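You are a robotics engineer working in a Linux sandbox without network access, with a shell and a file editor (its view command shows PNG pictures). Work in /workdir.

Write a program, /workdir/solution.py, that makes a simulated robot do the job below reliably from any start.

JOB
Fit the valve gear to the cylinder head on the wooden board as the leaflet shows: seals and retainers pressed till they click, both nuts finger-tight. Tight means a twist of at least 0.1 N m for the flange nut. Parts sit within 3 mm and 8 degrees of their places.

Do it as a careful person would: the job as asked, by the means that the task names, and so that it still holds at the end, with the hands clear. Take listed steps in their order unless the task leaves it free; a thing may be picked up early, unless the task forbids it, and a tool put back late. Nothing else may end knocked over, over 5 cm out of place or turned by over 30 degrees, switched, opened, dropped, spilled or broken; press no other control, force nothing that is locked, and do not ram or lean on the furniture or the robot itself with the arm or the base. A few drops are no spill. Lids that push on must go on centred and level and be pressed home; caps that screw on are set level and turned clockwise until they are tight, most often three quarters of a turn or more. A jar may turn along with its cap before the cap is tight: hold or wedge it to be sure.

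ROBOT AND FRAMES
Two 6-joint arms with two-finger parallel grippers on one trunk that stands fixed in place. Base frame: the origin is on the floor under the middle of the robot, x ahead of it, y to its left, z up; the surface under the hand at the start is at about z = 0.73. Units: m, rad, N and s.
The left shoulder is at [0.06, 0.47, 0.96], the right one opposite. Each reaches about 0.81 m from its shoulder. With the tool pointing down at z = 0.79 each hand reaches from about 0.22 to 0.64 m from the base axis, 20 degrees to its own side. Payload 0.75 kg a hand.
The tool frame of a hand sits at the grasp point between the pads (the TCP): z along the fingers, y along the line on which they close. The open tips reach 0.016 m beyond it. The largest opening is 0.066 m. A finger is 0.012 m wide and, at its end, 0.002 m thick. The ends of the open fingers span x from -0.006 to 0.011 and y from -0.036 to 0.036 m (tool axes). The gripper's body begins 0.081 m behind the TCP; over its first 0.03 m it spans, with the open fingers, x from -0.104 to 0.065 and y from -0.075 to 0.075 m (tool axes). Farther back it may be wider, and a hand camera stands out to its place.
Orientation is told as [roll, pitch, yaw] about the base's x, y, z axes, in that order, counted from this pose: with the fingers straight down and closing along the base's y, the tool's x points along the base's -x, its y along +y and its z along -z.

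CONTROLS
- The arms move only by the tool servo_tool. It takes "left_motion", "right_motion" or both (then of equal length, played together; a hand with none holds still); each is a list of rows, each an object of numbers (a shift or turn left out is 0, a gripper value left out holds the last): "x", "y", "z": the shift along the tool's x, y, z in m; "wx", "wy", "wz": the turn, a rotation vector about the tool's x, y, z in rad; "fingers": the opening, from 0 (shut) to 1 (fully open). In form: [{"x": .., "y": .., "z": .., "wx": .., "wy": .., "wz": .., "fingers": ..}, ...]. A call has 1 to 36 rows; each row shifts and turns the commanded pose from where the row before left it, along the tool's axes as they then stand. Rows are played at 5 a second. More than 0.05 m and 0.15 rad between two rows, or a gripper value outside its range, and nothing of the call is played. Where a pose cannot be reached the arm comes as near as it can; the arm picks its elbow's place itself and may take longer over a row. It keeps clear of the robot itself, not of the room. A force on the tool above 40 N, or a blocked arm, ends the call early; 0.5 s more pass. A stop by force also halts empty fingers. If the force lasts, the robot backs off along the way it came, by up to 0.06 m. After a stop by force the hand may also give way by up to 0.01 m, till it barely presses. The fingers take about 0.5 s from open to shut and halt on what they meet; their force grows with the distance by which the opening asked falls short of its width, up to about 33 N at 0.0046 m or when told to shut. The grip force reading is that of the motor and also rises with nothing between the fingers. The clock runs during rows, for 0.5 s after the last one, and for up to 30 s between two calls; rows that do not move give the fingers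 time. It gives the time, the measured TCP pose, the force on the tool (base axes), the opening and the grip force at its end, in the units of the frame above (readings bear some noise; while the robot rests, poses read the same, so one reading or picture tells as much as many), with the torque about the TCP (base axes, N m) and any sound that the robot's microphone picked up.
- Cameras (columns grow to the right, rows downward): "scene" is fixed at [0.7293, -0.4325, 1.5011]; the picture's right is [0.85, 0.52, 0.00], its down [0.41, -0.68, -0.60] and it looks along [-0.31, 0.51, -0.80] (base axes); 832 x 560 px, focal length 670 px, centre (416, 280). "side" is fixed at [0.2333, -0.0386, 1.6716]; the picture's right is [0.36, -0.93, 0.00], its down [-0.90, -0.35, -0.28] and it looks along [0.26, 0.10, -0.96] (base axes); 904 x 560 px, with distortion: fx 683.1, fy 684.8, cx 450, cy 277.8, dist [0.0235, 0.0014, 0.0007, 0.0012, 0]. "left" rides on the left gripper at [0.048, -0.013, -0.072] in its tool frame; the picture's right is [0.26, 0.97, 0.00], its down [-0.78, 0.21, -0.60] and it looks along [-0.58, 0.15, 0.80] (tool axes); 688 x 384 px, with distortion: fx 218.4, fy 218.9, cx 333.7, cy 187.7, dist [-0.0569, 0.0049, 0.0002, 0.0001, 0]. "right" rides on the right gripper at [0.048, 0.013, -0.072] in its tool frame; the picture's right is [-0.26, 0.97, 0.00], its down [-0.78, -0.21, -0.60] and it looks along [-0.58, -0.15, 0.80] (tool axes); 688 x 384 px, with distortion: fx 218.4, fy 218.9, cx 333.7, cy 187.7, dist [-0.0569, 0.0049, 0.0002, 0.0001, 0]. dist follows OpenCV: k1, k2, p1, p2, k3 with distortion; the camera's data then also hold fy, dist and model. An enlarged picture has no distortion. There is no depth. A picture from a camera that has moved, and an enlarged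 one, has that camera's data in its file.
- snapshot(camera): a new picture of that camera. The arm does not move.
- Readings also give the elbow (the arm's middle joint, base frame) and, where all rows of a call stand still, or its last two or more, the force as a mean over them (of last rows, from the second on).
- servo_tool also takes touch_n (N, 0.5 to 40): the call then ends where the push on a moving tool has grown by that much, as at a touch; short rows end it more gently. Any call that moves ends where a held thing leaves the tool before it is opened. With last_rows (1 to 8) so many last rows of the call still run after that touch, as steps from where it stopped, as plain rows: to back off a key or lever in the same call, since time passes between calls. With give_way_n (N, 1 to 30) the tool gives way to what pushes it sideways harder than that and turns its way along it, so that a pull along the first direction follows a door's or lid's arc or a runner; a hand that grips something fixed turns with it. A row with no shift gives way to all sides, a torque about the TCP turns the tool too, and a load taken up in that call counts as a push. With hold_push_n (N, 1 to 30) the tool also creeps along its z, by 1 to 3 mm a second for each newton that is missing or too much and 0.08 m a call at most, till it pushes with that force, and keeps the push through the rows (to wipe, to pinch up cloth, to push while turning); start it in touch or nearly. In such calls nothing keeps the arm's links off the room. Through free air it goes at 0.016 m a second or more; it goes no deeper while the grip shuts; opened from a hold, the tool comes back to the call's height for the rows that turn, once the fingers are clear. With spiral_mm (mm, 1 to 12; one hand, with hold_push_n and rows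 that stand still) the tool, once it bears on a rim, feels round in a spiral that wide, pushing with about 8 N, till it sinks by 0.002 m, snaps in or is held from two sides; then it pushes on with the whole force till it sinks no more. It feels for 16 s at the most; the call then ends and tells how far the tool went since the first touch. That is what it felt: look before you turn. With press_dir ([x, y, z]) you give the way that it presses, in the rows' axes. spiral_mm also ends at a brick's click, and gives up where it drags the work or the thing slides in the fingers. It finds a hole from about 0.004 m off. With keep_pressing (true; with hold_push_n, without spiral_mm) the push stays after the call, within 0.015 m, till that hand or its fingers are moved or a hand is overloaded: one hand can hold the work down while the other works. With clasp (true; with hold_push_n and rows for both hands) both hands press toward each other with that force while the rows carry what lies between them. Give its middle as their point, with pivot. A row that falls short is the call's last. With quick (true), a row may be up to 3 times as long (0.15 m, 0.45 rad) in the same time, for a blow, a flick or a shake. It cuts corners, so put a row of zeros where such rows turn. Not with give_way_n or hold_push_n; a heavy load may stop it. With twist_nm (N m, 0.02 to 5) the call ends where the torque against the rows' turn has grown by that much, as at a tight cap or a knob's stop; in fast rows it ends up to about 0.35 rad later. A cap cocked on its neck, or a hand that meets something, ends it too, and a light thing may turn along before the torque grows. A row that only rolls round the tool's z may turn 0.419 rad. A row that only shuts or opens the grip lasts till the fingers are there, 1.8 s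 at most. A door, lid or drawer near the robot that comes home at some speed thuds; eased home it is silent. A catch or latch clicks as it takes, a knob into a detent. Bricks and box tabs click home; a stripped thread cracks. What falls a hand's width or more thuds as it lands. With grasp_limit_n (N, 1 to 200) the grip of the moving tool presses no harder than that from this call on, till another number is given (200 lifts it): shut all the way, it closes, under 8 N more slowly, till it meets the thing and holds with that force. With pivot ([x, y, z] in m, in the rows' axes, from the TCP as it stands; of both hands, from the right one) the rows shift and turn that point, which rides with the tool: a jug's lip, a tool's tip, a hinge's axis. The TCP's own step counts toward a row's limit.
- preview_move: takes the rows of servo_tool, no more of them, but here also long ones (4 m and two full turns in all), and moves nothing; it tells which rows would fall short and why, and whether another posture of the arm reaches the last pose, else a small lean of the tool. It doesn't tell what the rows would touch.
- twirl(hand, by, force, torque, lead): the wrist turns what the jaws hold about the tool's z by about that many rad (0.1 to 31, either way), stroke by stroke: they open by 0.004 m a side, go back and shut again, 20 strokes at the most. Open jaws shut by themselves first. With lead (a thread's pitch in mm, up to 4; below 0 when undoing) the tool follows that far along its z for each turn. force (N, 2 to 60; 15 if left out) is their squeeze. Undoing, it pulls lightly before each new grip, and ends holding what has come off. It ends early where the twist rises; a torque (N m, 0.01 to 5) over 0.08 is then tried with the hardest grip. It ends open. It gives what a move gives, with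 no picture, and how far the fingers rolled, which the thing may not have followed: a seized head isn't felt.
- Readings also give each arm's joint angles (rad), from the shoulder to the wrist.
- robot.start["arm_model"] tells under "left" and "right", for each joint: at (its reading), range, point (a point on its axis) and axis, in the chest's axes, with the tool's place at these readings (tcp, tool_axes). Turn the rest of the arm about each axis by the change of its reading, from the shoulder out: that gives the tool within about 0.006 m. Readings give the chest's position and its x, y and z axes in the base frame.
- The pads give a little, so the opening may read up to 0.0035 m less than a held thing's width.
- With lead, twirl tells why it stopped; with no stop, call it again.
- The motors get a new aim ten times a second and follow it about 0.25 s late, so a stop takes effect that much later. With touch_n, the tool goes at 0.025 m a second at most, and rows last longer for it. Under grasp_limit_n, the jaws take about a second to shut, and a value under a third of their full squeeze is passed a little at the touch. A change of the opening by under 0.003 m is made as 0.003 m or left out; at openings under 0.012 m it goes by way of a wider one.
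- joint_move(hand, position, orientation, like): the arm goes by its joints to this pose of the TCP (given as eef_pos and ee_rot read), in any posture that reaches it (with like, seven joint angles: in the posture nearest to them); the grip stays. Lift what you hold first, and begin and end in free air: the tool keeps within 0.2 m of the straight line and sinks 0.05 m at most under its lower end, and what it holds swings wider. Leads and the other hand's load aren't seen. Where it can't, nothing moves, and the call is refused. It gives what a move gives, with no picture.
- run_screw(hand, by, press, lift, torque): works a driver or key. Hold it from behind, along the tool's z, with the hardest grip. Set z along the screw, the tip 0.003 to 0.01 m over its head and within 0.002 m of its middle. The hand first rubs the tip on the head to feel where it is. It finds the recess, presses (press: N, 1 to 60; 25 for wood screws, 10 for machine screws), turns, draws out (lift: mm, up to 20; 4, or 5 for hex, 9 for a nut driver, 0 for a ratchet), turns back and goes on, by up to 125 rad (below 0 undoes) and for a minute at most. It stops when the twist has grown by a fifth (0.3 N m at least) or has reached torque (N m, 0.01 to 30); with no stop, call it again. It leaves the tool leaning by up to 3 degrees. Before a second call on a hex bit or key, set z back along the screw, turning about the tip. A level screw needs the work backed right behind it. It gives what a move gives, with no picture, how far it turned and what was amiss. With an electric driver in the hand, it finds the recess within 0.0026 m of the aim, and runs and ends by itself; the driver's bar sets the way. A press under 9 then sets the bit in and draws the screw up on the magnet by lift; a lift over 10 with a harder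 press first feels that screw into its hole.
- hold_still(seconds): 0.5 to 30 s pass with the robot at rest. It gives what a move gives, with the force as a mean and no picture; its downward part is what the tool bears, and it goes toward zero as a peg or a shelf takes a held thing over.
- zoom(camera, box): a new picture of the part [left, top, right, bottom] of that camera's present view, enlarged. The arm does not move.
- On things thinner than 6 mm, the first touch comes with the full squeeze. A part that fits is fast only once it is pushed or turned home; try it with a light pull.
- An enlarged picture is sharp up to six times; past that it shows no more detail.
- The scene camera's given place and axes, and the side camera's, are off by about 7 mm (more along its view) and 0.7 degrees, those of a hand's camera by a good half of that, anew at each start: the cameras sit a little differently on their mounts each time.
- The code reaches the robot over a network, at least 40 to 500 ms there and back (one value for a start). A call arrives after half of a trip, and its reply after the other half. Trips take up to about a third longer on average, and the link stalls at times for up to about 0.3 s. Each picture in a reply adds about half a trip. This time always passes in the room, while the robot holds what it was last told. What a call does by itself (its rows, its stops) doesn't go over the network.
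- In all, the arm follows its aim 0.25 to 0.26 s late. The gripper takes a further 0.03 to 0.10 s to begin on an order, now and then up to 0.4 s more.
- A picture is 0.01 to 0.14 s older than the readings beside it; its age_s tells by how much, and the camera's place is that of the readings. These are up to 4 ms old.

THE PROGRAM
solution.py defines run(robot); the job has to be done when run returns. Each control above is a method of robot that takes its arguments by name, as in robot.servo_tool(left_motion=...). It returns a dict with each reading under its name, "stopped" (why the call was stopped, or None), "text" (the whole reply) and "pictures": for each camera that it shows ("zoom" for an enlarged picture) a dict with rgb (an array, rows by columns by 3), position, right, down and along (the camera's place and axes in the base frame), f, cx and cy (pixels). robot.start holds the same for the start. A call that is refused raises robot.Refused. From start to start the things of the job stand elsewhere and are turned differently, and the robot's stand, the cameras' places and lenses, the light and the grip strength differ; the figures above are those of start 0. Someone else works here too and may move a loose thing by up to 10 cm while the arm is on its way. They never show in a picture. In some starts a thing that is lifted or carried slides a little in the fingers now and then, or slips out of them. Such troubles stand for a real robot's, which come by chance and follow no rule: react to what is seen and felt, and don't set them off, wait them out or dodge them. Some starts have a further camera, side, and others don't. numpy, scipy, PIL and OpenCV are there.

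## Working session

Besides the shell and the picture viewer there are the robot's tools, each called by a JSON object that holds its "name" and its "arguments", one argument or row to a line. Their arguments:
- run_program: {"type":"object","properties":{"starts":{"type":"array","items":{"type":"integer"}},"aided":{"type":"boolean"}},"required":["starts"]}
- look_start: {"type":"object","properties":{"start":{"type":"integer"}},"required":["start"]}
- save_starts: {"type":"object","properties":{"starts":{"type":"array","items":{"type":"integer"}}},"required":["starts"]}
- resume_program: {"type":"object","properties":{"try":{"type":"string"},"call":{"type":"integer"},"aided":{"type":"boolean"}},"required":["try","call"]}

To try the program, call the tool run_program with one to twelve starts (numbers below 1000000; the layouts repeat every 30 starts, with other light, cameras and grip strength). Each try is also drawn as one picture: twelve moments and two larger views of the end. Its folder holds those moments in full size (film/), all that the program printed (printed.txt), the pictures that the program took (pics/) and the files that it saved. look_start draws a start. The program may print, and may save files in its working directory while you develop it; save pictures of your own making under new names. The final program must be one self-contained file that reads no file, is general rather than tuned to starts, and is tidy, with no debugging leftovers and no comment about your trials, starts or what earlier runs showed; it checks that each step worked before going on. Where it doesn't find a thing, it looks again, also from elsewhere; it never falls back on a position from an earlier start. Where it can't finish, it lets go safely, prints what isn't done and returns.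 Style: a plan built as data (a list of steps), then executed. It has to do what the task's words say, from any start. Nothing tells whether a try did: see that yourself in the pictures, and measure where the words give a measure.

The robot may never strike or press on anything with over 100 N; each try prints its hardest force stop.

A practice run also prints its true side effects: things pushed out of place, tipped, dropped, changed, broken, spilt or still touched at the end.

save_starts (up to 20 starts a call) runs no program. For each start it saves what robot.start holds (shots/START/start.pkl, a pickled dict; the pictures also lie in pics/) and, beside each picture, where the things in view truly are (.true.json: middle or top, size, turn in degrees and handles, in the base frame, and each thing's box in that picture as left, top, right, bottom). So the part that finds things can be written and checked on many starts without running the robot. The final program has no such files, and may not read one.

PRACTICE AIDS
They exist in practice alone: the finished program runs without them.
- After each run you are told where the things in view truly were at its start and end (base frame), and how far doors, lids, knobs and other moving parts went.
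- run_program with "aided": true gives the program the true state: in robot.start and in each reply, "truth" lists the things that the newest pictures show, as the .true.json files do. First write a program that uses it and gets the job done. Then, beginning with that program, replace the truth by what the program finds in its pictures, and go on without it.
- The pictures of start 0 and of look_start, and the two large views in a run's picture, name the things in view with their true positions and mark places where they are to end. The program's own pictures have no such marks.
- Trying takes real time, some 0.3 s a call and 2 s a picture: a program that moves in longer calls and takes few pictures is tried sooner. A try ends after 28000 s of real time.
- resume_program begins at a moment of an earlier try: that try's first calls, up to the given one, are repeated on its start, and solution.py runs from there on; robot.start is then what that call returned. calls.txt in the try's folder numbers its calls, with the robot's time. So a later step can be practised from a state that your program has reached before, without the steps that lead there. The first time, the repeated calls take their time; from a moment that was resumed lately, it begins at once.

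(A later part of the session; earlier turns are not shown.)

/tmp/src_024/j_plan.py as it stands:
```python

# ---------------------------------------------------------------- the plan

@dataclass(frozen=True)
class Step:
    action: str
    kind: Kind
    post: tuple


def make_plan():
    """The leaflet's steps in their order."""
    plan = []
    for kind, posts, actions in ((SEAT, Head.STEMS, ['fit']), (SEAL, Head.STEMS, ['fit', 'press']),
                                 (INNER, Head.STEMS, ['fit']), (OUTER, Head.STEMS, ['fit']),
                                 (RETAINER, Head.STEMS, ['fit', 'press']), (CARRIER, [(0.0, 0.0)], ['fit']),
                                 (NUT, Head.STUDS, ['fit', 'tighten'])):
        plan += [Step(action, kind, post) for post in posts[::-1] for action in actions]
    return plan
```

```bash
cd /workdir && cat src/h_work.py src/i_fit.py src/j_plan.py
```

```text
# ---------------------------------------------------------------- handling the parts

class Handler(Finder):
    """Picks parts up and watches them in the fingers and on the head."""

    def sight(self, arm, part, pose, span, spread, turns=(0.0,), level=False):
        """Looks for a part within span of a pose. Gives how sure the find is, and its pose."""
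        shape = part.kind.shape
        view = self.view(arm, carry(pose, shape.middle), max(shape.radius, shape.height / 2) * 1.15 + span, part)
        guesses = [pose @ upright([0, 0, 0], turn) for turn in turns]
        fits = [refine([view], shape, guess, guess, spread, (7, 5, 3, 2, 2)) for guess in guesses]
        _, found = max(fits + [locate([view], shape, guesses, span, spread, 0.0003, level)], key=sureness)
        score, found = polish([view], shape, found, pose @ upright([0, 0, 0], yaw_of(inverse(pose) @ found)), spread)
        score *= min(1.0, 0.2 + 3 * float(part.kind.likeness(view.colour(carry(found, shape.face)))))
        score *= min(1.0, 4 * share_seen(shape, found, view.eye, view.screens))
        keep(part.kind.name, view, shape=shape, fit=found, score=score, prior=pose, screens=view.screens)
        return score, found

    def headings(self, kind, yaw, keyed):
        period = kind.shape.period if keyed else 6 * DEG
        return yaw + np.arange(period / 2, 2 * np.pi, period)

    def pick_stance(self, arm, part, tilt):
        kind = part.kind
        return self.stance(arm, kind.grasp(tilt), part.pose[:3, 3], 0.04, kind.width * MM + 0.012,
                           self.headings(kind, yaw_of(part.pose), kind in (NUT, CARRIER)), self.obstacles(part))

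    def post_stance(self, arm, kind, post, grasp):
        return self.stance(arm, grasp, self.place_of(post, kind.release), (kind.entry + 16 - kind.release) * MM,
                           kind.width * MM + 0.005, self.headings(kind, yaw_of(self.head_pose), kind is CARRIER),
                           self.obstacles(self.fitted(kind, post)))

    def fitted(self, kind, post):
        return next((part for part in self.parts if part.kind is kind and part.post == post), None)

    def doubt(self, pose, arm, tilt):
        """What speaks against trying again in a way that has failed."""
        return sum(1 + (a is arm) * (0.5 + 1.5 * (t == tilt)) for p, a, t in self.setbacks if apart(p, pose) < 0.01)

    def choose(self, kind, post):
        """The loose part, the arm and the lean of its hand that suit a post best."""
        if sum(part.kind is kind for part in self.parts) < kind.count:
            self.survey()
        options = []
        for arm in self.arms:
            loose = [part for part in self.parts if part.kind is kind and part.post is None
                     and np.linalg.norm(part.pose[:3, 3] - arm.shoulder) < 0.8]
            for tilt in TILTS if loose else ():
                cost = self.post_stance(arm, kind, post, kind.grasp(tilt))[0] + 3 * tilt
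                options += [(cost + self.pick_stance(arm, part, tilt)[0] + self.doubt(part.pose, arm, tilt), part, arm, tilt)
                            for part in loose if cost < 12]
        note('choose', kind.name, post, [(round(float(o[0]), 1), o[2].name[0], round(o[3] / DEG)) for o in sorted(options, key=lambda o: o[0])[:3]])
        cost, part, arm, tilt = min(options, key=lambda option: option[0], default=(np.inf, None, None, None))
        if cost > 30:
            raise Trouble(f'no {kind.name} was found within reach')
        self.setbacks.append((part.pose, arm, tilt))
        return part, arm, tilt

    def stand_by(self, kind, post):
        """The arm, the lean of its hand and the heading that suit work on a part on its post best."""
        place, options = frame(self.place_of(post, 0)), []
        for arm in self.arms:
            for tilt in TILTS[1:]:
                cost, heading = self.post_stance(arm, kind, post, kind.grasp(tilt))
                options.append((cost + 3 * tilt + arm.parked + self.doubt(place, arm, tilt), arm, tilt, heading))
        cost, arm, tilt, heading = min(options, key=lambda option: option[0])
        if cost > 30:
            raise Trouble(f'the {kind.name} is out of reach')
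        self.setbacks.append((place, arm, tilt))
        return arm, tilt, heading

    def pick(self, arm, part, tilt):
        """Comes down on a loose part along the fingers, measuring where it stands on the way, and lifts it."""
        kind = part.kind
        heading = self.pick_stance(arm, part, tilt)[1]
        above = kind.shape.height - kind.corner * MM + 0.004
        slant = rot(UP * heading) @ [-0.8 * np.tan(tilt), 0, 0]
        self.travel(arm, upright(part.pose[:3, 3] + (UP + slant) * (above + 0.015), heading) @ kind.grasp(tilt),
                    kind.width * MM + 0.012, slant)
        heights = sorted({self.board + kind.stand * MM, self.board, self.board - BOARD}, reverse=True)
        for span, turns in ((0.01, kind.turns), (0.003, (0.0,))):
            best = (0.0, None, None)
            for height in heights:
                prior = upright(np.r_[part.pose[:2, 3], height], yaw_of(part.pose))
                score, pose = self.sight(arm, part, prior, span, [0.004, 0.004, 0.0007, 0.005, 0.005, 0.2], turns, True)
                note('see', round(score, 2), round((height - self.board) * 1e3), difference(pose, prior) * 1e3)
                best = max(best, (score, pose, [height]), key=sureness)
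                if score > 0.55:
                    break
            score, pose, heights = best
            if score < 0.33:
                self.parts.remove(part)
                raise Trouble(f'the {kind.name} is not where it was seen')
            if kind in (NUT, CARRIER):
                heading += wrapped(yaw_of(pose) - yaw_of(part.pose), kind.shape.period)
            part.pose = pose
            goal = upright(pose[:3, 3], heading) @ kind.grasp(tilt)
            arm.hover(shifted(goal, (UP + slant) * above), TIP, 0.0012, slant)
        if not arm.lower(TIP, carry(goal, TIP), 0.006, slant):
            self.parts.remove(part)
            raise Trouble(f'the hand did not get down to the {kind.name}')
        note('  at', difference(arm.tool(), goal) * 1e3)
        part.source, part.clicks = upright(part.pose[:3, 3], heading), self.link.clicks
        self.grip(arm, part)
        arm.move(arm.line(shifted(arm.tool(arm.aim), UP * 0.02), 0.004))

    def regrip(self, part):
        """Takes hold of a part that hangs on its post. Gives the arm."""
        kind = part.kind
        arm, tilt, heading = self.stand_by(kind, part.post)
        above = UP * (kind.shape.height - kind.corner * MM + 0.005)
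        self.travel(arm, upright(part.pose[:3, 3] + above, heading) @ kind.grasp(tilt), kind.width * MM + 0.008)
        self.sight_head(arm, part.pose[:3, 3])
        goal = upright(part.pose[:3, 3], heading) @ kind.grasp(tilt)
        arm.hover(shifted(goal, above), TIP, 0.001)
        arm.lower(TIP, carry(goal, TIP), 0.006)
        self.grip(arm, part)
        return arm

    def grip(self, arm, part):
        arm.set_fingers(0)
        arm.load, part.held = part, inverse(arm.tool()) @ part.pose
        self.check_hold(arm)

    def holds(self, arm):
        return abs(arm.width - arm.load.kind.width * MM + 0.001) < 0.004

    def check_hold(self, arm):
        """Measures how the part lies in the fingers."""
        part = arm.load
        if not self.holds(arm):
            raise Trouble(f'the {part.kind.name} is not in the fingers')
        score, pose = self.sight(arm, part, arm.tool() @ part.held, 0.003, [0.001] * 3 + [0.05] * 3)
        if score < 0.36:
            score, pose = max((score, pose), self.sight(arm, part, arm.tool() @ part.held, 0.008, [0.003] * 3 + [0.2] * 3), key=sureness)
        held = inverse(arm.tool()) @ pose
        note('hold', round(score, 2), arm.width, held[:3, 3] * 1e3, difference(held, part.held) * 1e3)
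        if score > 0.27:
            part.held = held

    def let_go(self, arm):
        part, arm.load = arm.load, None
        part.pose, part.held = arm.tool() @ part.held, None
        arm.set_fingers(part.kind.width * MM + 0.006)

    def tool_for(self, part, place, axes):
        """The tool's pose, near these axes, that has the held part stand upright at a place."""
        axes = rot(np.cross(axes @ part.held[:3, 2], UP)) @ axes
        if part.kind is CARRIER and part.post is not None:
            axes = rot(UP * wrapped(yaw_of(self.head_pose) - yaw_of(axes @ part.held[:3, :3]), np.pi)) @ axes
        return frame(place - axes @ part.held[:3, 3], axes)

    def put_back(self, arm):
        """Sets the held part down where it was taken from."""
        part = arm.load
        part.post, place, axes = None, part.source[:3, 3], leaning(yaw_of(part.source), 30 * DEG)
        self.travel(arm, self.tool_for(part, place + UP * 0.025, axes))
        self.check_hold(arm)
        arm.hover(self.tool_for(part, place + UP * 0.012, axes), part.held[:3, 3], 0.0007)
        arm.lower(part.held[:3, 3], place, 0.006, sway=0.002)
        self.let_go(arm)
        part.pose = upright(place, yaw_of(part.pose))

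    def lookouts(self, part):
        """The arms and the joint angles from which most of a part on the head shows."""
        pose, options = upright(self.place_of(part.post, part.kind.seated), yaw_of(part.pose)), []
        for arm in self.arms:
            for swivel, tilt in grid(range(-45, 46, 15), (20, 35)):
                q = self.station(arm, pose[:3, 3], swivel, tilt, 0, (120 - part.kind.seated) / np.cos(tilt * DEG))
                if q is not None:
                    share = share_seen(part.kind.shape, pose, arm.camera(q)[:3, 3], self.standing(part))
                    options.append((share + 0.1 * (tilt > 30) - 0.15 * arm.parked, arm, q))
        options.sort(key=lambda option: -option[0])
        return [(arm, q) for _, arm, q in options[:5:4]]

    def find_on_post(self, arm, part, level):
        """Looks for a part near a height on its post, and tells whether it is there."""
        prior = upright(self.place_of(part.post, level), yaw_of(part.pose))
        score, pose = self.sight(arm, part, prior, 0.005, [0.001, 0.001, 0.004, 0.05, 0.05, 0.3], part.kind.turns)
        note('on post', round(score, 2), (inverse(self.head_pose) @ pose)[:3, 3] * 1e3, rotvec(pose[:3, :3])[:2] * 1e3)
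        return score * (apart(pose, prior) < 0.003), pose

    def is_seated(self, kind, pose):
        return self.level_of(pose) < kind.seated + 2.2 and pose[2, 2] > np.cos(7 * DEG)

    def inspect(self, part):
        """Looks along a part's post from where it shows best. Tells whether the part is seated; forgets it if it is not there."""
        kind, best = part.kind, (0.0, None)
        for arm, q in self.lookouts(part):
            self.travel(arm, arm.tool(q), WIDE)
            self.sight_head(arm, self.place_of(part.post, 30))
            for level in np.arange(NUT_HOME if kind is NUT else kind.seated, kind.entry + 3, 7):
                best = max(best, self.find_on_post(arm, part, level), key=sureness)
                if best[0] > 0.45:
                    break
            if best[0] > 0.3:
                part.pose = best[1]
                return self.is_seated(kind, part.pose)
        self.parts.remove(part)
        return False

    def recover(self):
        """Empties the hands, takes them out of the work and makes sure of the head."""
        for arm in self.arms:
            if arm.load is not None:
                arm.set_fingers(0)
                if not self.holds(arm):
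                    part = arm.load
                    self.let_go(arm)
                    if part.post is None:
                        self.parts.remove(part)
            elif not arm.parked:
                arm.set_fingers(arm.width + 0.008)
            if not arm.parked:
                arm.press(0, TIP)
            if arm.load is not None:
                self.put_back(arm)
        if self.board is not None:
            self.refind_head()


class Fitter(Handler):
    """The work on the head."""

    def fit(self, kind, post):
        """Puts a part on its post, unless one sits there already."""
        part = self.fitted(kind, post)
        if part is not None and self.inspect(part):
            return
        if part in self.parts:
            arm = self.regrip(part)
            axes, start = arm.tool()[:3, :3], self.level_of(part.pose) + 4
        else:
            part, arm, tilt = self.choose(kind, post)
            self.pick(arm, part, tilt)
            part.post = post
            axes, start = self.bring(arm), kind.entry + 4
        self.thread(arm, axes, start)
        self.let_go(arm)
        self.rise_to(arm, max(kind.seated + kind.shape.height / MM + 8, 35))
        self.sight_head(arm, self.place_of(post, 30))
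        score, pose = self.find_on_post(arm, part, kind.seated)
        if score > 0.35 and self.is_seated(kind, pose):
            part.pose = pose
        elif not self.inspect(part):
            raise Trouble(f'the {kind.name} is not seen in its place')

    def bring(self, arm):
        """Takes the held part over its post. Gives the tool's axes that suit its way down, as it lies in the fingers."""
        part, axes = arm.load, None
        for _ in range(3):
            grasp = inverse(part.held)
            grasp = upright([0, 0, 0], np.arctan2(grasp[0, 1], grasp[1, 1])) @ grasp
            cost, heading = self.post_stance(arm, part.kind, part.post, grasp)
            note('bring', round(cost, 1), round(heading / DEG) % 360)
            if cost > 12:
                raise Trouble(f'the {part.kind.name} lies badly in the fingers')
            axes, before = rot(UP * heading) @ grasp[:3, :3], part.held
            self.travel(arm, self.tool_for(part, self.place_of(part.post, part.kind.entry + 16), axes))
            self.check_hold(arm)
            if before[:3, 2] @ part.held[:3, 2] > np.cos(4 * DEG):
                break
        return axes

    def thread(self, arm, axes, start):
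        """Lowers the held part along its post, lifting it and aiming anew where it sticks."""
        part, kind, post = arm.load, arm.load.kind, arm.load.post
        outward = unit((self.place_of(post, 0) - arm.shoulder) * [1, 1, 0])
        off_centre = np.zeros(3)
        if kind is OUTER:
            off_centre[:2] = 0.7 * (carry(self.fitted(INNER, post).pose, INNER.shape.middle) - self.place_of(post, 0))[:2]
        for ahead, aside in AIMS:
            self.sight_head(arm, self.place_of(post, kind.entry - 10))
            foot, aim = part.held[:3, 3], off_centre + (ahead * outward + aside * np.cross(UP, outward)) * MM
            arm.hover(self.tool_for(part, self.place_of(post, start) + aim, axes), foot, 0.0007)
            done = arm.lower(foot, self.place_of(post, kind.release) + aim, 0.006, sway=0.002)
            self.check_hold(arm)
            pose = arm.tool() @ part.held
            note('down', done, (inverse(self.head_pose) @ pose)[:3, 3] * 1e3, 'lag', round(arm.lag(foot) * 1e3, 1))
            if self.level_of(pose) < kind.release + 1.2:
                return
            start = min(self.level_of(pose), kind.entry) + 4
            arm.press(0, foot)
        raise Trouble(f'the {kind.name} does not go down its post')

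    def press(self, kind, post):
        """Presses a part home, a fingertip on each side of the stem, till it clicks."""
        part, (arm, tilt, heading) = self.fitted(kind, post), self.stand_by(kind, post)
        axes, top = leaning(heading, tilt), self.level_of(part.pose) + kind.shape.height / MM
        self.travel(arm, frame(self.place_of(post, top + 16) - axes @ TIP, axes), 0.02)
        self.sight_head(arm, self.place_of(post, 30))
        arm.hover(frame(self.place_of(post, top + 5) - axes @ TIP, axes), TIP, 0.001)
        arm.set_fingers(0.0073 if kind is SEAL else 0.013)
        if arm.lower(TIP, self.place_of(post, top - 3), 0.003):
            raise Trouble(f'the fingers missed the {kind.name}')
        note('touch', (arm.place(TIP) - self.place_of(post, top)) * 1e3, arm.width)
        for force in range(8, 45, 4):
            if not arm.press(force, TIP) or self.link.clicks > part.clicks:
                break
            note('press', force, (arm.place(TIP) - self.place_of(post, top)) * 1e3, arm.reply.get(arm.name + '_mean force'))
        note('pressed', force, (arm.place(TIP) - self.place_of(post, top)) * 1e3, arm.reply.get(arm.name + '_mean force'))
        arm.press(0, TIP)
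        self.rise_to(arm, top + 10)
        arm.set_fingers(0.02)
        if self.link.clicks == part.clicks:
            raise Trouble(f'the {kind.name} did not click')

    def tighten(self, kind, post):
        """Runs a nut down in strokes about its own axis, till it stays behind the twisting fingers."""
        nut, tilt, opening, anchor = self.fitted(kind, post), 35 * DEG, 0.026, self.place_of(post, 0)
        arm = min(self.arms, key=lambda arm: np.linalg.norm(anchor - arm.shoulder))
        middle = arm.heading_to(anchor)
        self.travel(arm, upright(nut.pose[:3, 3] + UP * 0.02, middle + 30 * DEG) @ kind.grasp(tilt), opening)
        friction, twist, near = 0.0, 0.0, False
        for stroke in range(70):
            self.sight_head(arm, nut.pose[:3, 3])
            if near or stroke % 3 == 0:
                slip = self.sight_nut(arm, nut)
                note('nut', stroke, round(self.level_of(nut.pose), 1), 'slipped', round(slip / DEG), 'twist', round(twist, 2))
                if near and slip > 10 * DEG and twist > 0.12:
                    return
                near = self.level_of(nut.pose) < NUT_HOME + 1.3
            heading = middle + 15 * DEG + wrapped(yaw_of(nut.pose) + 15 * DEG - middle, kind.shape.period)
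            goal = upright(nut.pose[:3, 3], heading) @ kind.grasp(tilt)
            if stroke == 0:
                arm.hover(shifted(goal, UP * 0.011), TIP, 0.001)
                arm.lower(TIP, carry(goal, TIP), 0.005)
            arm.hover(goal, TIP, 0.0012)
            arm.set_fingers(0)
            if arm.width < kind.width * MM - 0.004:
                raise Trouble('the fingers missed the nut')
            # The loose head follows the hand, so each stroke steers it back to where it stood.
            pull = np.r_[np.clip(0.6 * (anchor - self.place_of(post, 0))[:2], -0.003, 0.003), -0.002]
            turn = 40 * DEG if near else heading - middle + 30 * DEG
            turn, twist = self.turn_nut(arm, nut, turn, pull, 4 if near else 1, friction)
            arm.set_fingers(opening)
            arm.move(arm.arc(nut.pose[:3, 3], turn if near else kind.shape.period))
            friction = abs(arm.twist())
        raise Trouble('the nut does not come tight')

    def sight_nut(self, arm, nut):
        """Measures a nut on its stud anew. Gives how far it has turned less than was thought."""
        prior = upright(self.place_of(nut.post, self.level_of(nut.pose)), yaw_of(nut.pose))
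        score, pose = self.sight(arm, nut, prior, 0.003, [0.001, 0.001, 0.002, 0.02, 0.02, 0.3], NUT.turns)
        if score < 0.3:
            raise Trouble('the nut is not seen on its stud')
        nut.pose = upright(pose[:3, 3], yaw_of(pose))
        return (yaw_of(pose) - yaw_of(prior) + 10 * DEG) % NUT.shape.period - 10 * DEG

    def turn_nut(self, arm, nut, angle, shift, stages, friction):
        """Turns the gripped nut clockwise, stopping once it has resisted twice. Gives the turn and the highest twist."""
        centre, start, twists = nut.pose[:3, 3], arm.tool(), []
        while len(twists) < stages and sum(twist > 0.15 for twist in twists) < 2:
            arm.follow(arm.rows(arm.arc(centre + shift * len(twists) / stages, -angle / stages, shift / stages)) + [STILL])
            twists.append(arm.twist() - friction)
        turn = -difference(arm.tool(), start)[5]
        note('turn', round(turn / DEG), np.array(twists) * 100, arm.width, (arm.tool() @ inverse(start) @ nut.pose - nut.pose)[:3, 3] * 1e3, 'pull', shift * 1e3)
        nut.pose = upright(centre - UP * PITCH * turn / (2 * np.pi), yaw_of(nut.pose) - turn)
        return turn, max(twists)

    def withdraw(self):
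        """Takes both hands aside, empty."""
        for arm in self.arms:
            if arm.load is not None:
                self.put_back(arm)
            self.clear(arm)


# ---------------------------------------------------------------- the plan

@dataclass(frozen=True)
class Step:
    title: str
    actions: tuple
    arguments: tuple = ()


def make_plan():
    """Getting ready, the leaflet's steps in their order, and clearing the hands."""
    plan = [Step('find the cylinder head', (Fitter.calibrate,)),
            Step('measure the left fingers', (Fitter.find_fingers,), (0,)),
            Step('measure the right fingers', (Fitter.find_fingers,), (1,))]
    put, click, screw = (Fitter.fit,), (Fitter.fit, Fitter.press), (Fitter.fit, Fitter.tighten)
    for kind, posts, actions in ((SEAT, Head.STEMS, put), (SEAL, Head.STEMS, click), (INNER, Head.STEMS, put),
                                 (OUTER, Head.STEMS, put), (RETAINER, Head.STEMS, click), (CARRIER, [(0.0, 0.0)], put),
                                 (NUT, Head.STUDS, screw)):
        plan += [Step(f'fit {kind.name} {number} of {kind.count}', actions, (kind, post))
                 for number, post in enumerate(posts[::-1], 1)]
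    return plan + [Step('take the hands clear', (Fitter.withdraw,))]


def carry_out(fitter, step):
    """Tries a step till it has worked, putting things in order after each failure. Tells whether it did."""
    fitter.setbacks = []
    for attempt in range(TRIES):
        try:
            if attempt:
                fitter.recover()
            for action in step.actions:
                action(fitter, *step.arguments)
            return True
        except Trouble as trouble:
            note('TROUBLE', trouble)
            print(f'{step.title}: {trouble}')
    return False


def run(robot):
    fitter, plan = Fitter(robot), make_plan()
    while plan and carry_out(fitter, plan[0]):
        plan.pop(0)
    if len(plan) > 1:
        carry_out(fitter, Step('let go', (Fitter.recover,)))
        if carry_out(fitter, plan[-1]):
            plan.pop()
    print('Not done: ' + ', '.join(step.title for step in plan) if plan else 'The valve gear is fitted.')
```

```bash
cd /workdir && cat src/e_kit.py src/f_cell.py dev/hook.py dev/e18.py dev/mk.sh dev/rs.py
```

```text
# ---------------------------------------------------------------- the kit (sizes in mm)

@dataclass(eq=False)
class Kind:
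    name: str
    shape: Shape
    count: int
    tint: tuple         # how warm, how green and how bright it is
    width: float        # across the grip
    corner: float       # of the fingertips, above its foot
    release: float      # height of its foot above the deck where it is let go
    seated: float       # the same where it belongs
    stand: float = 0.0  # height of its foot above the board where it lies ready
    ahead: float = 2.0  # of its middle, before the corner of the fingertips
    entry: float = 46.0  # height of its post

    @property
    def turns(self):
        """The turns about its axis at which it is worth looking for."""
        count = {INNER: 8, OUTER: 8, NUT: 4}.get(self, 1)
        return self.shape.period * np.arange(count) / count

    def grasp(self, tilt):
        """The tool's pose on a part that stands at the origin."""
        axes = leaning(0, tilt)
        return frame((np.array([-self.ahead, 0, self.corner]) - axes @ Fingers.CORNER) * MM, axes)

    def likeness(self, rgb):
        """How well colours suit it; a fuller shade of its own hue does too."""
        total = rgb.sum(-1) + 20
        red, green, blue = np.moveaxis(rgb, -1, 0) / total
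        hue = np.stack([red - blue, (2 * green - red - blue) / 1.73], -1) / [0.11, 0.045]
        own = np.array(self.tint[:2]) / [0.11, 0.045]
        gap = hue - own * np.clip(hue @ own / (own @ own), 1, 1.6)[..., None]
        return np.exp(-0.5 * (np.square(gap).sum(-1) + ((np.log(total / 330) - self.tint[2]) / 0.6) ** 2)).astype(np.float32)


SEAT = Kind('spring seat', Ring([(13.87, 0), (13.87, 0.7), (13.2, 1.8), (6.54, 1.8), (6.54, 4.6), (6.2, 4.95)],
                                [(13.87, 0.4), (6.54, 1.8), (6.54, 4.6), (5.41, 4.95)], (10, 1.8)),
            2, (0.28, 0.08, 0.1), width=27.7, corner=-3.5, release=9, seated=0, stand=8)
SEAL = Kind('stem seal', Ring([(6.33, 0), (6.33, 5.76), (6.19, 5.76), (6.19, 11.43), (5.5, 12)],
                              [(6.33, 0), (6.33, 5.76), (6.33, 8.65), (6.33, 9.69), (6.19, 11.43), (2.9, 12)], (4.3, 12)),
            2, (0.03, 0.21, -0.5), width=12.6, corner=4, release=15, seated=11)
INNER = Kind('inner spring', Spring(8.41, 1.0, (0, 0.75, 7.25, 8), (1, 2.2, 31.8, 33)),
             2, (-0.24, -0.065, -0.4), width=18.8, corner=20, release=3.3, seated=1.8)
OUTER = Kind('outer spring', Spring(12.0, 1.5, (0, 0.75, 5.25, 6), (1.5, 3.3, 30.7, 32.5)),
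             2, (0.11, 0.01, -0.6), width=27, corner=20, release=3.3, seated=1.8)
RETAINER = Kind('retainer', Ring([(6, 0), (6, 5.82), (13.5, 5.82), (13.5, 10.89), (13.02, 11.5)],
                                 [(13.5, 5.82), (13.5, 10.89), (13.02, 11.5), (5.69, 11.5), (2.98, 11.5)], (9.5, 11.5)),
                2, (0.04, 0.01, 0.3), width=27, corner=4, release=34, seated=32)
CARRIER = Kind('rocker carrier', Carrier(), 1, (0.04, 0.01, 0.3), width=18, corner=5, release=41, seated=40, ahead=24, entry=72)
NUT = Kind('flange nut', Nut(), 2, (0.31, 0.07, -0.2), width=14.1, corner=5, release=67, seated=65.3, entry=72)
KINDS = (SEAT, SEAL, INNER, OUTER, RETAINER, CARRIER, NUT)
NUT_HOME, PITCH = 58.1, 1.25 * MM
TIP = Fingers.CORNER * MM
TILTS = np.array([25, 30, 35, 40]) * DEG
TRIES = 6
STATIONS = ((0, 15, 0, 150), (0, 32, 0, 115), (-30, 40, 0, 120), (30, 40, 0, 120), (15, 25, 25, 130),
            (-15, 25, -25, 130), (-35, 50, 0, 150), (25, 50, 0, 150), (0, 8, 0, 180))
SURVEY = (((0, 0.15), (0.05, 0.19)), ((-0.1, 0.08), (-0.06, 0.27), (0.08, 0.08)), ((-0.18, 0.02), (-0.18, 0.18), (0.06, 0.3)))
AIMS = ((-0.2, 0), (-0.5, 0), (0.4, 0), (-1.1, 0), (-0.3, 0.9), (-0.3, -0.9), (1.1, 0), (-0.2, 0), (-1.8, 0),
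        (0.7, 1.5), (0.7, -1.5), (-1.1, 1.5), (-1.1, -1.5), (1.8, 0))


@dataclass(eq=False)
class Part:
    kind: Kind
    pose: np.ndarray
    score: float = 0.0
    post: tuple = None       # where on the head it goes, once it has been picked up
    held: np.ndarray = None  # its pose in the frame of the tool that holds it
    source: np.ndarray = None  # the pose that it was picked up from
    clicks: int = 0          # how many clicks had been heard by then


# ---------------------------------------------------------------- the robot at its bench

class Bench:
    """The robot, what it knows of the things before it, and how it gets about among them."""

    def __init__(self, robot):
        self.link = Link(robot)
        self.arms = [Arm(self.link, name) for name in ('left', 'right')]
        self.head, self.head_pose, self.board = Head(), None, None
        self.parts, self.setbacks = [], []

    def place_of(self, post, level):
        return carry(self.head_pose, np.array([*post, level]) * MM)

    def level_of(self, pose):
        return (pose[2, 3] - self.head_pose[2, 3]) / MM

    def move_head(self, pose):
        for part in self.parts:
            if part.post is not None:
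                part.pose = pose @ inverse(self.head_pose) @ part.pose
        self.head_pose = pose

    def standing(self, without=None):
        """The shapes and poses of the head and of the parts that no hand holds."""
        things = [(part.kind.shape, part.pose) for part in self.parts if part is not without and part.held is None]
        return things if without is self.head else things + [(self.head, self.head_pose)]

    def view(self, arm, point, radius, target=None):
        """A picture from a hand's camera, with all that may hide the target."""
        view = arm.look(point, radius)
        view.screens = [(shape, pose) for shape, pose in self.standing(target) if np.linalg.norm(pose[:3, 3] - point) < 0.13]
        view.screens.append((Fingers(arm.width + 0.001), arm.tool()))
        if arm.load not in (None, target):
            view.screens.append((arm.load.kind.shape, arm.tool() @ arm.load.held))
        return view

    def obstacles(self, without=None):
        columns = []
        for shape, pose in self.standing(without):
            x, y, radius, top = shape.columns().T
            columns.append(np.insert(carry(pose, np.c_[x, y, top]), 2, radius, axis=1))
        return np.vstack(columns)

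    def clearance(self, arm, tool, opening, columns):
        """How near the hand comes to each obstacle."""
        camera = carry(arm.mount, grid([-21, 0, 21], [-21, 0, 21], [-20, 3]) * MM)
        points = carry(tool, np.vstack([hand_skin(round(opening, 3)), camera]))
        points = points[points[:, 2] < columns[:, 3].max(initial=0) + 0.02, None]
        beside = np.hypot(points[..., 0] - columns[:, 0], points[..., 1] - columns[:, 1]) - columns[:, 2]
        above = points[..., 2] - columns[:, 3]
        return np.where((beside > 0) & (above > 0), np.hypot(beside, above), np.maximum(beside, above)).min(initial=1)

    def stance(self, arm, grasp, place, rise, opening, headings, columns):
        """The best heading for a grasp at a place from where the hand can rise, and what speaks against it."""
        best = (np.inf, 0.0)
        distances = np.hypot(*(columns[:, :2] - place[:2]).T)
        columns = columns[(distances > 0.003) & (distances < 0.25)]
        for heading in headings:
            if np.cos(heading - arm.heading_to(place)) < 0.3:
                continue
            tool = upright(place, heading) @ grasp
            low, high = arm.posture(tool), arm.posture(shifted(tool, UP * rise))
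            if low is None or high is None:
                continue
            room = self.clearance(arm, tool, opening, columns)
            strains = (0.6 - high[2]) / 0.15, (0.25 - low[4]) / 0.1, (low[1] + 0.08 - arm.limits[1, 1]) / 0.03
            best = min(best, (3 * np.exp(-room / 0.003) + np.exp(strains).sum() + 1.5 * low[3] ** 2, heading))
        return best

    def aloft(self, arm, tool):
        """Joint angles for the tool raised until all that it may hold clears the head."""
        corner = carry(tool, TIP)
        rise = max(0.0, self.head_pose[2, 3] + 0.105 - corner[2])
        for lean in np.arange(0, 25, 3) * DEG:
            q = arm.posture(shifted(turned(tool, corner, -lean * tool[:3, 1]), UP * rise))
            if q is not None:
                return q
        raise Trouble(f'out of the {arm.name} arm\'s reach')

    def park(self, arm):
        heading = -np.sign(arm.shoulder[1]) * 25 * DEG
        place = arm.shoulder + [0.27 * np.cos(heading), 0.27 * np.sin(heading), 0.04]
        if not arm.parked:
            arm.move(arm.swing(arm.posture(frame(place, leaning(heading, 10 * DEG)))))
        arm.parked = True

    def clear(self, arm):
        """Lifts a hand out of the work and takes it aside."""
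        if not arm.parked and self.head_pose is not None:
            arm.move(arm.line(arm.tool(self.aloft(arm, arm.tool(arm.aim)))))
        self.park(arm)

    def travel(self, arm, tool, opening=None, slant=np.zeros(3)):
        """Up, across and down to a pose, with the other arm out of the way."""
        for other in self.arms:
            if other is not arm:
                self.clear(other)
        near = shifted(tool, (UP + slant) * 0.012)
        up, over = self.aloft(arm, arm.tool(arm.aim)), self.aloft(arm, near)
        path = arm.line(arm.tool(up))
        path += arm.swing(over, path[-1]) + arm.line(near, start=over)
        arm.move(path + arm.line(tool, 0.005, path[-1]), opening)

    def rise_to(self, arm, level):
        """Lifts the fingertips straight up to a height above the deck."""
        tool = arm.tool(arm.aim)
        rise = max(self.head_pose[2, 3] + level * MM - carry(tool, TIP)[2], 0.003)
        arm.move(arm.line(shifted(tool, UP * rise), 0.008))

    def station(self, arm, point, swivel, tilt, roll, distance):
        """Joint angles at which the fingers point at a place from a distance; None if it is out of reach."""
        heading = arm.heading_to(point)
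        axes = leaning(heading + swivel * DEG, tilt * DEG) @ rot(UP * roll * DEG)
        for back in np.arange(5) * 0.02:
            q = arm.posture(frame(point - axes[:, 2] * distance * MM - back * rot(UP * heading)[:, 0], axes))
            if q is not None and q[2] > 0.6 and q[4] > 0.15:
                return q
        return None


@lru_cache(None)
def hand_skin(opening):
    return Fingers(opening).skin()



import pickle, time, base64, zlib, traceback
np.set_printoptions(precision=1, suppress=True, linewidth=250)
LOG=[]; CALLS=[]; NOTES=[]; STATES={}
def note(*a):
    t=' '.join(str(x) for x in a); NOTES.append(f'{len(CALLS):4d} {t}')
def pack(x):
    if isinstance(x,Fingers): return ('F',x.opening*MM)
    if isinstance(x,Head): return ('H',)
    return ('K',[k.shape for k in KINDS].index(x))
def keep(tag,view,**kw):
    if 'shape' in kw: kw['shape']=pack(kw['shape'])
    kw['screens']=[(pack(s),p) for s,p in view.screens]
    jpg=cv2.imencode('.jpg',view.image.astype(np.uint8),[1,97,cv2.IMWRITE_JPEG_SAMPLING_FACTOR,cv2.IMWRITE_JPEG_SAMPLING_FACTOR_444])[1]
    LOG.append(dict(tag=tag,call=len(CALLS),pic=dict(jpg=jpg,f=view.f,cx=view.centre[0]+.5,cy=view.centre[1]+.5),pose=view.pose,**kw))
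def mark(B,name):
    if B.board is not None:
        STATES[name]=dict(call=len(CALLS),head=B.head_pose.copy(),board=B.board,clicks=B.link.clicks,parts=[(KINDS.index(p.kind),p.pose,p.score,p.post,p.held,p.source,p.clicks) for p in B.parts],
            arms=[{k:v for k,v in a.__dict__.items() if k not in('link','reply','load')} for a in B.arms])
    note('MARK',name)
class Spy:
    def __init__(s,robot,start=None): s.r=robot; s.start=start or robot.start; s.Refused=robot.Refused
    def __getattr__(s,n):
        def f(**kw):
            r=getattr(s.r,n)(**kw); CALLS.append((n,kw,{k:v for k,v in r.items() if k not in('pictures','text')}))
            if r.get('stopped'): note('STOP',r['stopped'])
            if r.get('heard'): note('HEARD',r['heard'])
            return r
        return f
def restore(robot,blob):
    st,start=pickle.loads(zlib.decompress(base64.b64decode(blob)))
    for p in start['pictures'].values(): p['rgb']=np.zeros(p['rgb'],np.uint8)
    B=Fitter(Spy(robot,start)); B.head_pose=st['head']; B.board=st['board']; B.link.clicks=st['clicks']; B.parts=[Part(KINDS[k],*r) for k,*r in st['parts']]
    for a,d in zip(B.arms,st['arms']): a.__dict__.update(d)
    CALLS.extend([None]*st['call'])
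    for a in B.arms: a.read(robot.start)
    return B
def run(robot):
    if 'BLOB' in globals(): B=restore(robot,BLOB); first=int(STATE.split()[0])
    else: B=Fitter(Spy(robot)); first=0
    try:
        for i,step in list(enumerate(make_plan()))[first:globals().get('LAST')]:
            mark(B,f'{i} {step.title}')
            if not carry_out(B,step):
                note('GAVE UP'); print('GAVE UP'); carry_out(B,make_plan()[-1]); break
        else: note('DONE'); print('DONE')
    except Exception: note(traceback.format_exc()); print(traceback.format_exc()[-600:])
    finally:
        pickle.dump(dict(LOG=LOG,CALLS=CALLS,STATES=STATES,NOTES=NOTES,start=B.link.start),open('log.pkl','wb')); open('notes.txt','w').write('\n'.join(NOTES))
#!/bin/bash
cd /workdir; cat src/[a-y]_*.py dev/hook.py dev/$1.py > solution.py; python3 dev/chk.py solution.py $2
# rs.py RUN STEPNO eN : build solution.py resuming from a marked state; prints the call number
import sys,pickle,base64,zlib,subprocess
D=pickle.load(open(f'/workdir/runs/{sys.argv[1]}/log.pkl','rb')); name=[k for k in D['STATES'] if k.split()[0]==sys.argv[2]][0]; st=D['STATES'][name]; start=dict(D['start'])
start['pictures']={k:dict(p,rgb=p['rgb'] if isinstance(p['rgb'],tuple) else p['rgb'].shape) for k,p in start['pictures'].items()}
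subprocess.run(['/workdir/dev/mk.sh',sys.argv[3]])
open('/workdir/solution.py','a').write('\nSTATE=%r\nBLOB=%r\n'%(name,base64.b64encode(zlib.compress(pickle.dumps((st,start))))))
print(name,'call',st['call'])
```

```bash
cd /workdir && cat src/b_shape1.py src/b_shape2.py
```

```text
# ---------------------------------------------------------------- shapes (sizes in mm)

def circle(x, y, radius, z, count):
    angle = (np.arange(count) + 0.5) * 2 * np.pi / count
    c, s = np.cos(angle), np.sin(angle)
    return np.c_[x + radius * c, y + radius * s, z + 0 * c], np.c_[-s, c, 0 * c]


def segment(a, b, count):
    a, b = np.asarray(a, float), np.asarray(b, float)
    along = (np.arange(count)[:, None] + 0.5) / count
    return a + along * (b - a), np.tile(unit(b - a), (count, 1))


def joined(edges):
    return np.vstack([e[0] for e in edges]), np.vstack([e[1] for e in edges])


def polygon(corners, z, spacing):
    corners = np.c_[corners, np.full(len(corners), z)]
    return joined([segment(a, b, max(1, round(np.linalg.norm(b - a) / spacing)))
                   for a, b in zip(corners, np.roll(corners, -1, 0))])


def limbs(eye, cone, count):
    """The two outlines of an upright cone (x, y, r0, z0, r1, z1) as seen from eye."""
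    x, y, r0, z0, r1, z1 = cone
    reach = r0 + (r1 - r0) / (z1 - z0) * (eye[2] - z0)
    middle = np.arctan2(eye[1] - y, eye[0] - x)
    half = np.arccos(np.clip(reach / np.hypot(eye[0] - x, eye[1] - y), -1, 1))
    return joined([segment([x + r0 * np.cos(a), y + r0 * np.sin(a), z0],
                           [x + r1 * np.cos(a), y + r1 * np.sin(a), z1], count)
                   for a in (middle - half, middle + half)])


def behind_cones(points, eye, cones, slack=0.1):
    """Which points the upright cones hide from eye."""
    if not len(cones):
        return np.zeros(len(points), bool)
    x, y, r0, z0, r1, z1 = np.asarray(cones, float).T
    px, py, pz = points.T[:, :, None]
    dx, dy, dz = (eye - points).T[:, :, None]
    dz = np.where(np.abs(dz) < 1e-9, 1e-9, dz)
    ends = np.array([z0 + slack - pz, z1 - slack - pz]) / dz
    low, high = np.maximum(ends.min(0), 0), np.minimum(ends.max(0), 1)
    slope = (r1 - r0) / (z1 - z0)
    r, dr, px, py = r0 - slack + slope * (pz - z0), slope * dz, px - x, py - y
    a, b, c = dx * dx + dy * dy - dr * dr, px * dx + py * dy - r * dr, px * px + py * py - r * r
    nearest = np.clip(-b / np.maximum(a, 1e-9), low, np.maximum(high, low))
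    t = np.array([low, high, nearest])
    return ((high > low) & ((a * t * t + 2 * b * t + c).min(0) < 0)).any(1)


def behind_block(points, eye, planes, slack=0.0):
    """Which points a convex block, given by its planes, hides from eye."""
    start = points @ planes[:, :3].T + planes[:, 3] + slack
    rate = (eye - points) @ planes[:, :3].T
    cross = -start / np.where(np.abs(rate) < 1e-12, 1e-12, rate)
    enter = np.where(rate < 0, cross, 0).max(1, initial=0)
    leave = np.where(rate >= 0, cross, 1).min(1, initial=1)
    return enter < leave


class Shape:
    """Gives the edges that show from a point of view: places and directions, in its own frame."""
    cones = ()
    middle = np.zeros(3)

    def edges(self, eye):
        points, directions = self.outline(eye / MM)
        keep = ~self.hides(points, eye / MM)
        return points[keep] * MM, directions[keep]

    def hides(self, points, eye):
        return behind_cones(points, eye, self.cones)

    def columns(self):
        return np.array([(0, 0, self.radius, self.height)])


class Head(Shape):
    """The cylinder head, with its origin on the deck between the valve stems."""
    STEMS = ((-24.0, 0.0), (24.0, 0.0))
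    STUDS = ((0.0, -32.0), (0.0, 32.0))
    STEM = ((4.9, 0, 4.9, 14.8), (4.9, 14.8, 4.2, 16), (2.65, 16, 2.65, 44.8), (2.65, 44.8, 1.87, 46))
    STUD = ((9.41, 0, 7.96, 40), (3.61, 40, 3.61, 58.5), (3.91, 58.5, 3.91, 70), (3.91, 70, 2.9, 72))
    RIM = ((32.48, -50.16), (37.28, -48.47), (43.16, -44.11), (46.64, -37.57), (47.9, -30.58), (47.9, 21.89),
           (46.77, 34.37), (42.34, 55.12), (39.21, 60.97), (34.75, 64.75), (29.73, 66.31))
    RIM_HEIGHT, RIM_WIDTH, HEIGHT = 4.57, 3.56, 56.0
    middle = np.array([0, 0, 0.025])

    def __init__(self):
        self.cones = [xy + c for xy in self.STEMS for c in self.STEM]
        self.cones += [xy + c for xy in self.STUDS for c in self.STUD]
        half = np.array(self.RIM)
        self.corners = np.vstack([half, half[::-1] * [-1, 1]])
        outer, self.rim_way = polygon(self.corners, self.RIM_HEIGHT, 3.0)
        self.inward = np.cross(UP, self.rim_way)
        self.inner = outer + self.RIM_WIDTH * self.inward
        angle = np.linspace(-np.pi / 2, np.pi / 2, 7)
        end = np.c_[23.38 + 6.83 * np.cos(angle), 6.83 * np.sin(angle)]
        slot = polygon(np.vstack([end, -end]) + [0, 53.83], 0, 3.6)
        self.flat = joined([(outer, self.rim_way), (self.inner, self.rim_way), slot])
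        rings = [circle(x, y, r, z, n) for x, y in self.STEMS
                 for r, z, n in ((4.9, 0, 16), (4.2, 16, 16), (2.65, 16, 10), (1.87, 46, 10))]
        rings += [circle(x, y, r, z, n) for x, y in self.STUDS
                  for r, z, n in ((9.41, 0, 24), (7.96, 40, 24), (3.61, 40, 12), (3.91, 58.5, 12), (2.9, 72, 12))]
        self.fixed = joined([self.flat] + rings)

    def columns(self):
        """Upright cylinders (x, y, radius, top) that stand for it as an obstacle."""
        posts = [(x, y, max(r0, r1), top) for x, y, r0, _, r1, top in self.cones]
        rim = [(x, y, 2.5, self.RIM_HEIGHT) for x, y, _ in (self.inner - self.RIM_WIDTH / 2 * self.inward)[::2]]
        return np.array(posts + rim + [(0, 0, 73, 0)] + [(x, y, 30, 0) for x, y in grid([-33, 33], [-44, 44])]) * MM

    def outline(self, eye):
        facing = (unit(eye - self.inner) * self.inward).sum(1) > 0.25
        foot = self.inner[facing] * [1, 1, 0], self.rim_way[facing]
        sides = [limbs(eye, c, round((c[5] - c[3]) / 2.4)) for c in self.cones if c[5] - c[3] > 3]
        return joined([self.fixed, foot] + sides)


class Ring(Shape):
    """A turned part, with its origin in the middle of its foot. The profile runs up its outside."""
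    period = 0.0

    def __init__(self, profile, marks, face):
        self.cones = [(0, 0, *a, *b) for a, b in zip(profile, profile[1:]) if b[1] - a[1] > 0.25]
        self.fixed = joined([circle(0, 0, r, z, int(16 + 4 * r)) for r, z in marks])
        self.face = circle(0, 0, *face, 24)[0] * MM
        self.radius, self.height = np.max(profile, 0) * MM
        self.middle = UP * self.height / 2
        self.top = joined([circle(0, 0, r, marks[-1][1], int(16 + 4 * r)) for r, z in marks if marks[-1][1] - z < 1])

    def outline(self, eye):
        return joined([self.fixed] + [limbs(eye, c, round(c[5] - c[3]) + 1) for c in self.cones if c[5] - c[3] > 2])


class Nut(Ring):
    period = 60 * DEG

    def __init__(self, flats=14.13, flange=8.98, brim=0.98, neck=2.0, height=12.1, bore=4.3):
        super().__init__([(flange, 0), (flange, brim), (flats / 2, neck), (flats / 2, height)],
                         [(flange, 0), (flange, brim), (bore, height)], (5.8, height))
        angles = (np.arange(6) + 0.5) * self.period
        corners = np.c_[np.cos(angles), np.sin(angles)] * flats / 3 ** 0.5
        self.fixed = joined([self.fixed, polygon(corners, height, 0.9)]
                            + [segment([x, y, neck], [x, y, height], 9) for x, y in corners])
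        self.block = ConvexHull([(x, y, z) for x, y in corners for z in (neck, height)]).equations
        self.cones, self.top = self.cones[:-1], joined([self.top, polygon(corners * 0.98, height, 0.9)])

    def outline(self, eye):
        return self.fixed

    def hides(self, points, eye):
        return super().hides(points, eye) | behind_block(points, eye, self.block, 0.1)


class Spring(Shape):
    """A coil of twelve straight pieces a turn, with its origin in the middle of its foot."""
    period = 360 * DEG

    def __init__(self, coil, wire, turns, levels):
        steps = np.arange(round(turns[-1] * 12) + 1) / 12
        knots = np.c_[coil * np.cos(steps * 2 * np.pi), coil * np.sin(steps * 2 * np.pi), np.interp(steps, turns, levels)]
        self.path, self.way = joined([segment(a, b, 2) for a, b in zip(knots, knots[1:])])
        self.coil, self.wire, self.face = coil, wire, self.path[-48::2] * MM
        self.radius, self.height = (coil + wire) * MM, (levels[-1] + wire) * MM
        self.middle = UP * self.height / 2
        self.top = joined([circle(0, 0, coil * 0.98 + side * wire, levels[-1] - wire, 40) for side in (-1, 1)])

    def outline(self, eye):
        across = self.wire * unit(np.cross(self.way, eye - self.path))
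        return np.vstack([self.path + across, self.path - across]), np.vstack([self.way, self.way])

    def hides(self, points, eye):
        sight = unit(eye - self.path)
        local = eye - points
        nearer = np.linalg.norm(local, axis=1)[:, None] - np.linalg.norm(eye - self.path, axis=1) > 1.5 * self.wire
        cover = np.hypot(self.wire * 0.9, 0.08 * self.coil) / np.linalg.norm(eye - self.path, axis=1)
        return (nearer & (unit(local) @ sight.T > np.cos(cover))).any(1)


class Carrier(Shape):
    """The rocker carrier, its bar along y, with its origin in the middle of its foot."""
    period = 180 * DEG

    def __init__(self, width=8.98, length=41.9, height=18.06, bore=4.46, arm=5.0, reach=24.0, tip=17.0):
        corners = np.array([(1, 1), (-1, 1), (-1, -1), (1, -1)]) * [width, length]
        bores = [circle(0, y, bore, height, 30) for _, y in Head.STUDS]
        self.top = joined([polygon(corners, height, 1.5)] + bores)
        sides = [segment([*a, z], [*b, z], 20) for a, b in zip(corners, np.roll(corners, -1, 0)) for z in (0, height)]
        self.fixed = joined(bores + sides + [segment([x, y, 0], [x, y, height], 20) for x, y in corners])
        self.block = ConvexHull([(x, y, z) for x, y in corners for z in (0, height)]).equations
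        self.rocker = ConvexHull(grid([-reach - arm, reach + arm], [-arm, arm], [3, tip - 2])).equations
        self.face = grid([-6, 6], np.linspace(-38, 38, 12), [height]) * MM
        self.radius, self.height = np.hypot(width, length) * MM, height * MM
        self.middle = UP * self.height / 2

    def outline(self, eye):
        return self.fixed

    def hides(self, points, eye):
        return behind_block(points, eye, self.block, 0.1) | behind_block(points, eye, self.rocker)

    def columns(self):
        return np.array([(0, y, 11, 18) for y in range(-33, 34, 11)] + [(x, 0, 6, 18) for x in (-24, -15, 15, 24)]) * MM


class Fingers(Shape):
    """The two fingers at an opening, in the frame of the tool."""
    CORNER = np.array([7.94, 0, 15.77])

    def __init__(self, opening):
        self.opening, edges, self.blocks = opening / MM, [], []
        for side in (-1, 1):
            tip, middle, root = (self.section(side, back) for back in (0, 36, 75))
            edges += [segment(tip[k], middle[k], 30) for k in range(3)] + [segment(tip[0], tip[1], 14)]
            self.blocks.append(ConvexHull(np.vstack([tip, root])).equations)
        self.fixed = joined(edges)

    def section(self, side, back):
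        inner = self.opening / 2 + 0.097 * back
        outer = inner + 1.64 + 0.352 * back
        rear, front = -2.02 - 0.355 * back, self.CORNER[0] + 0.194 * back
        return np.c_[[rear, front, front, rear], side * np.array([inner, inner, outer, outer]), [self.CORNER[2] - back] * 4]

    def outline(self, eye):
        return self.fixed

    def hides(self, points, eye):
        return behind_block(points, eye, self.blocks[0], 0.1) | behind_block(points, eye, self.blocks[1], 0.1)

    def skin(self):
        """Points all over the fingers, and over the face of the gripper's body."""
        points = [grid(np.linspace(-104, 65, 18), np.linspace(-75, 75, 16), [-81])]
        for side in (-1, 1):
            for back in np.r_[0:20:2.5, 20:76:5]:
                corners = self.section(side, back)
                points += [corners, polygon(corners[:, :2], corners[0, 2], 5.0)[0]]
            points.append(grid(np.linspace(-28, 30, 8), side * (self.opening / 2 + np.array([4, 18, 32])), [-40, -55, -70]))
        return np.vstack(points) * MM
```

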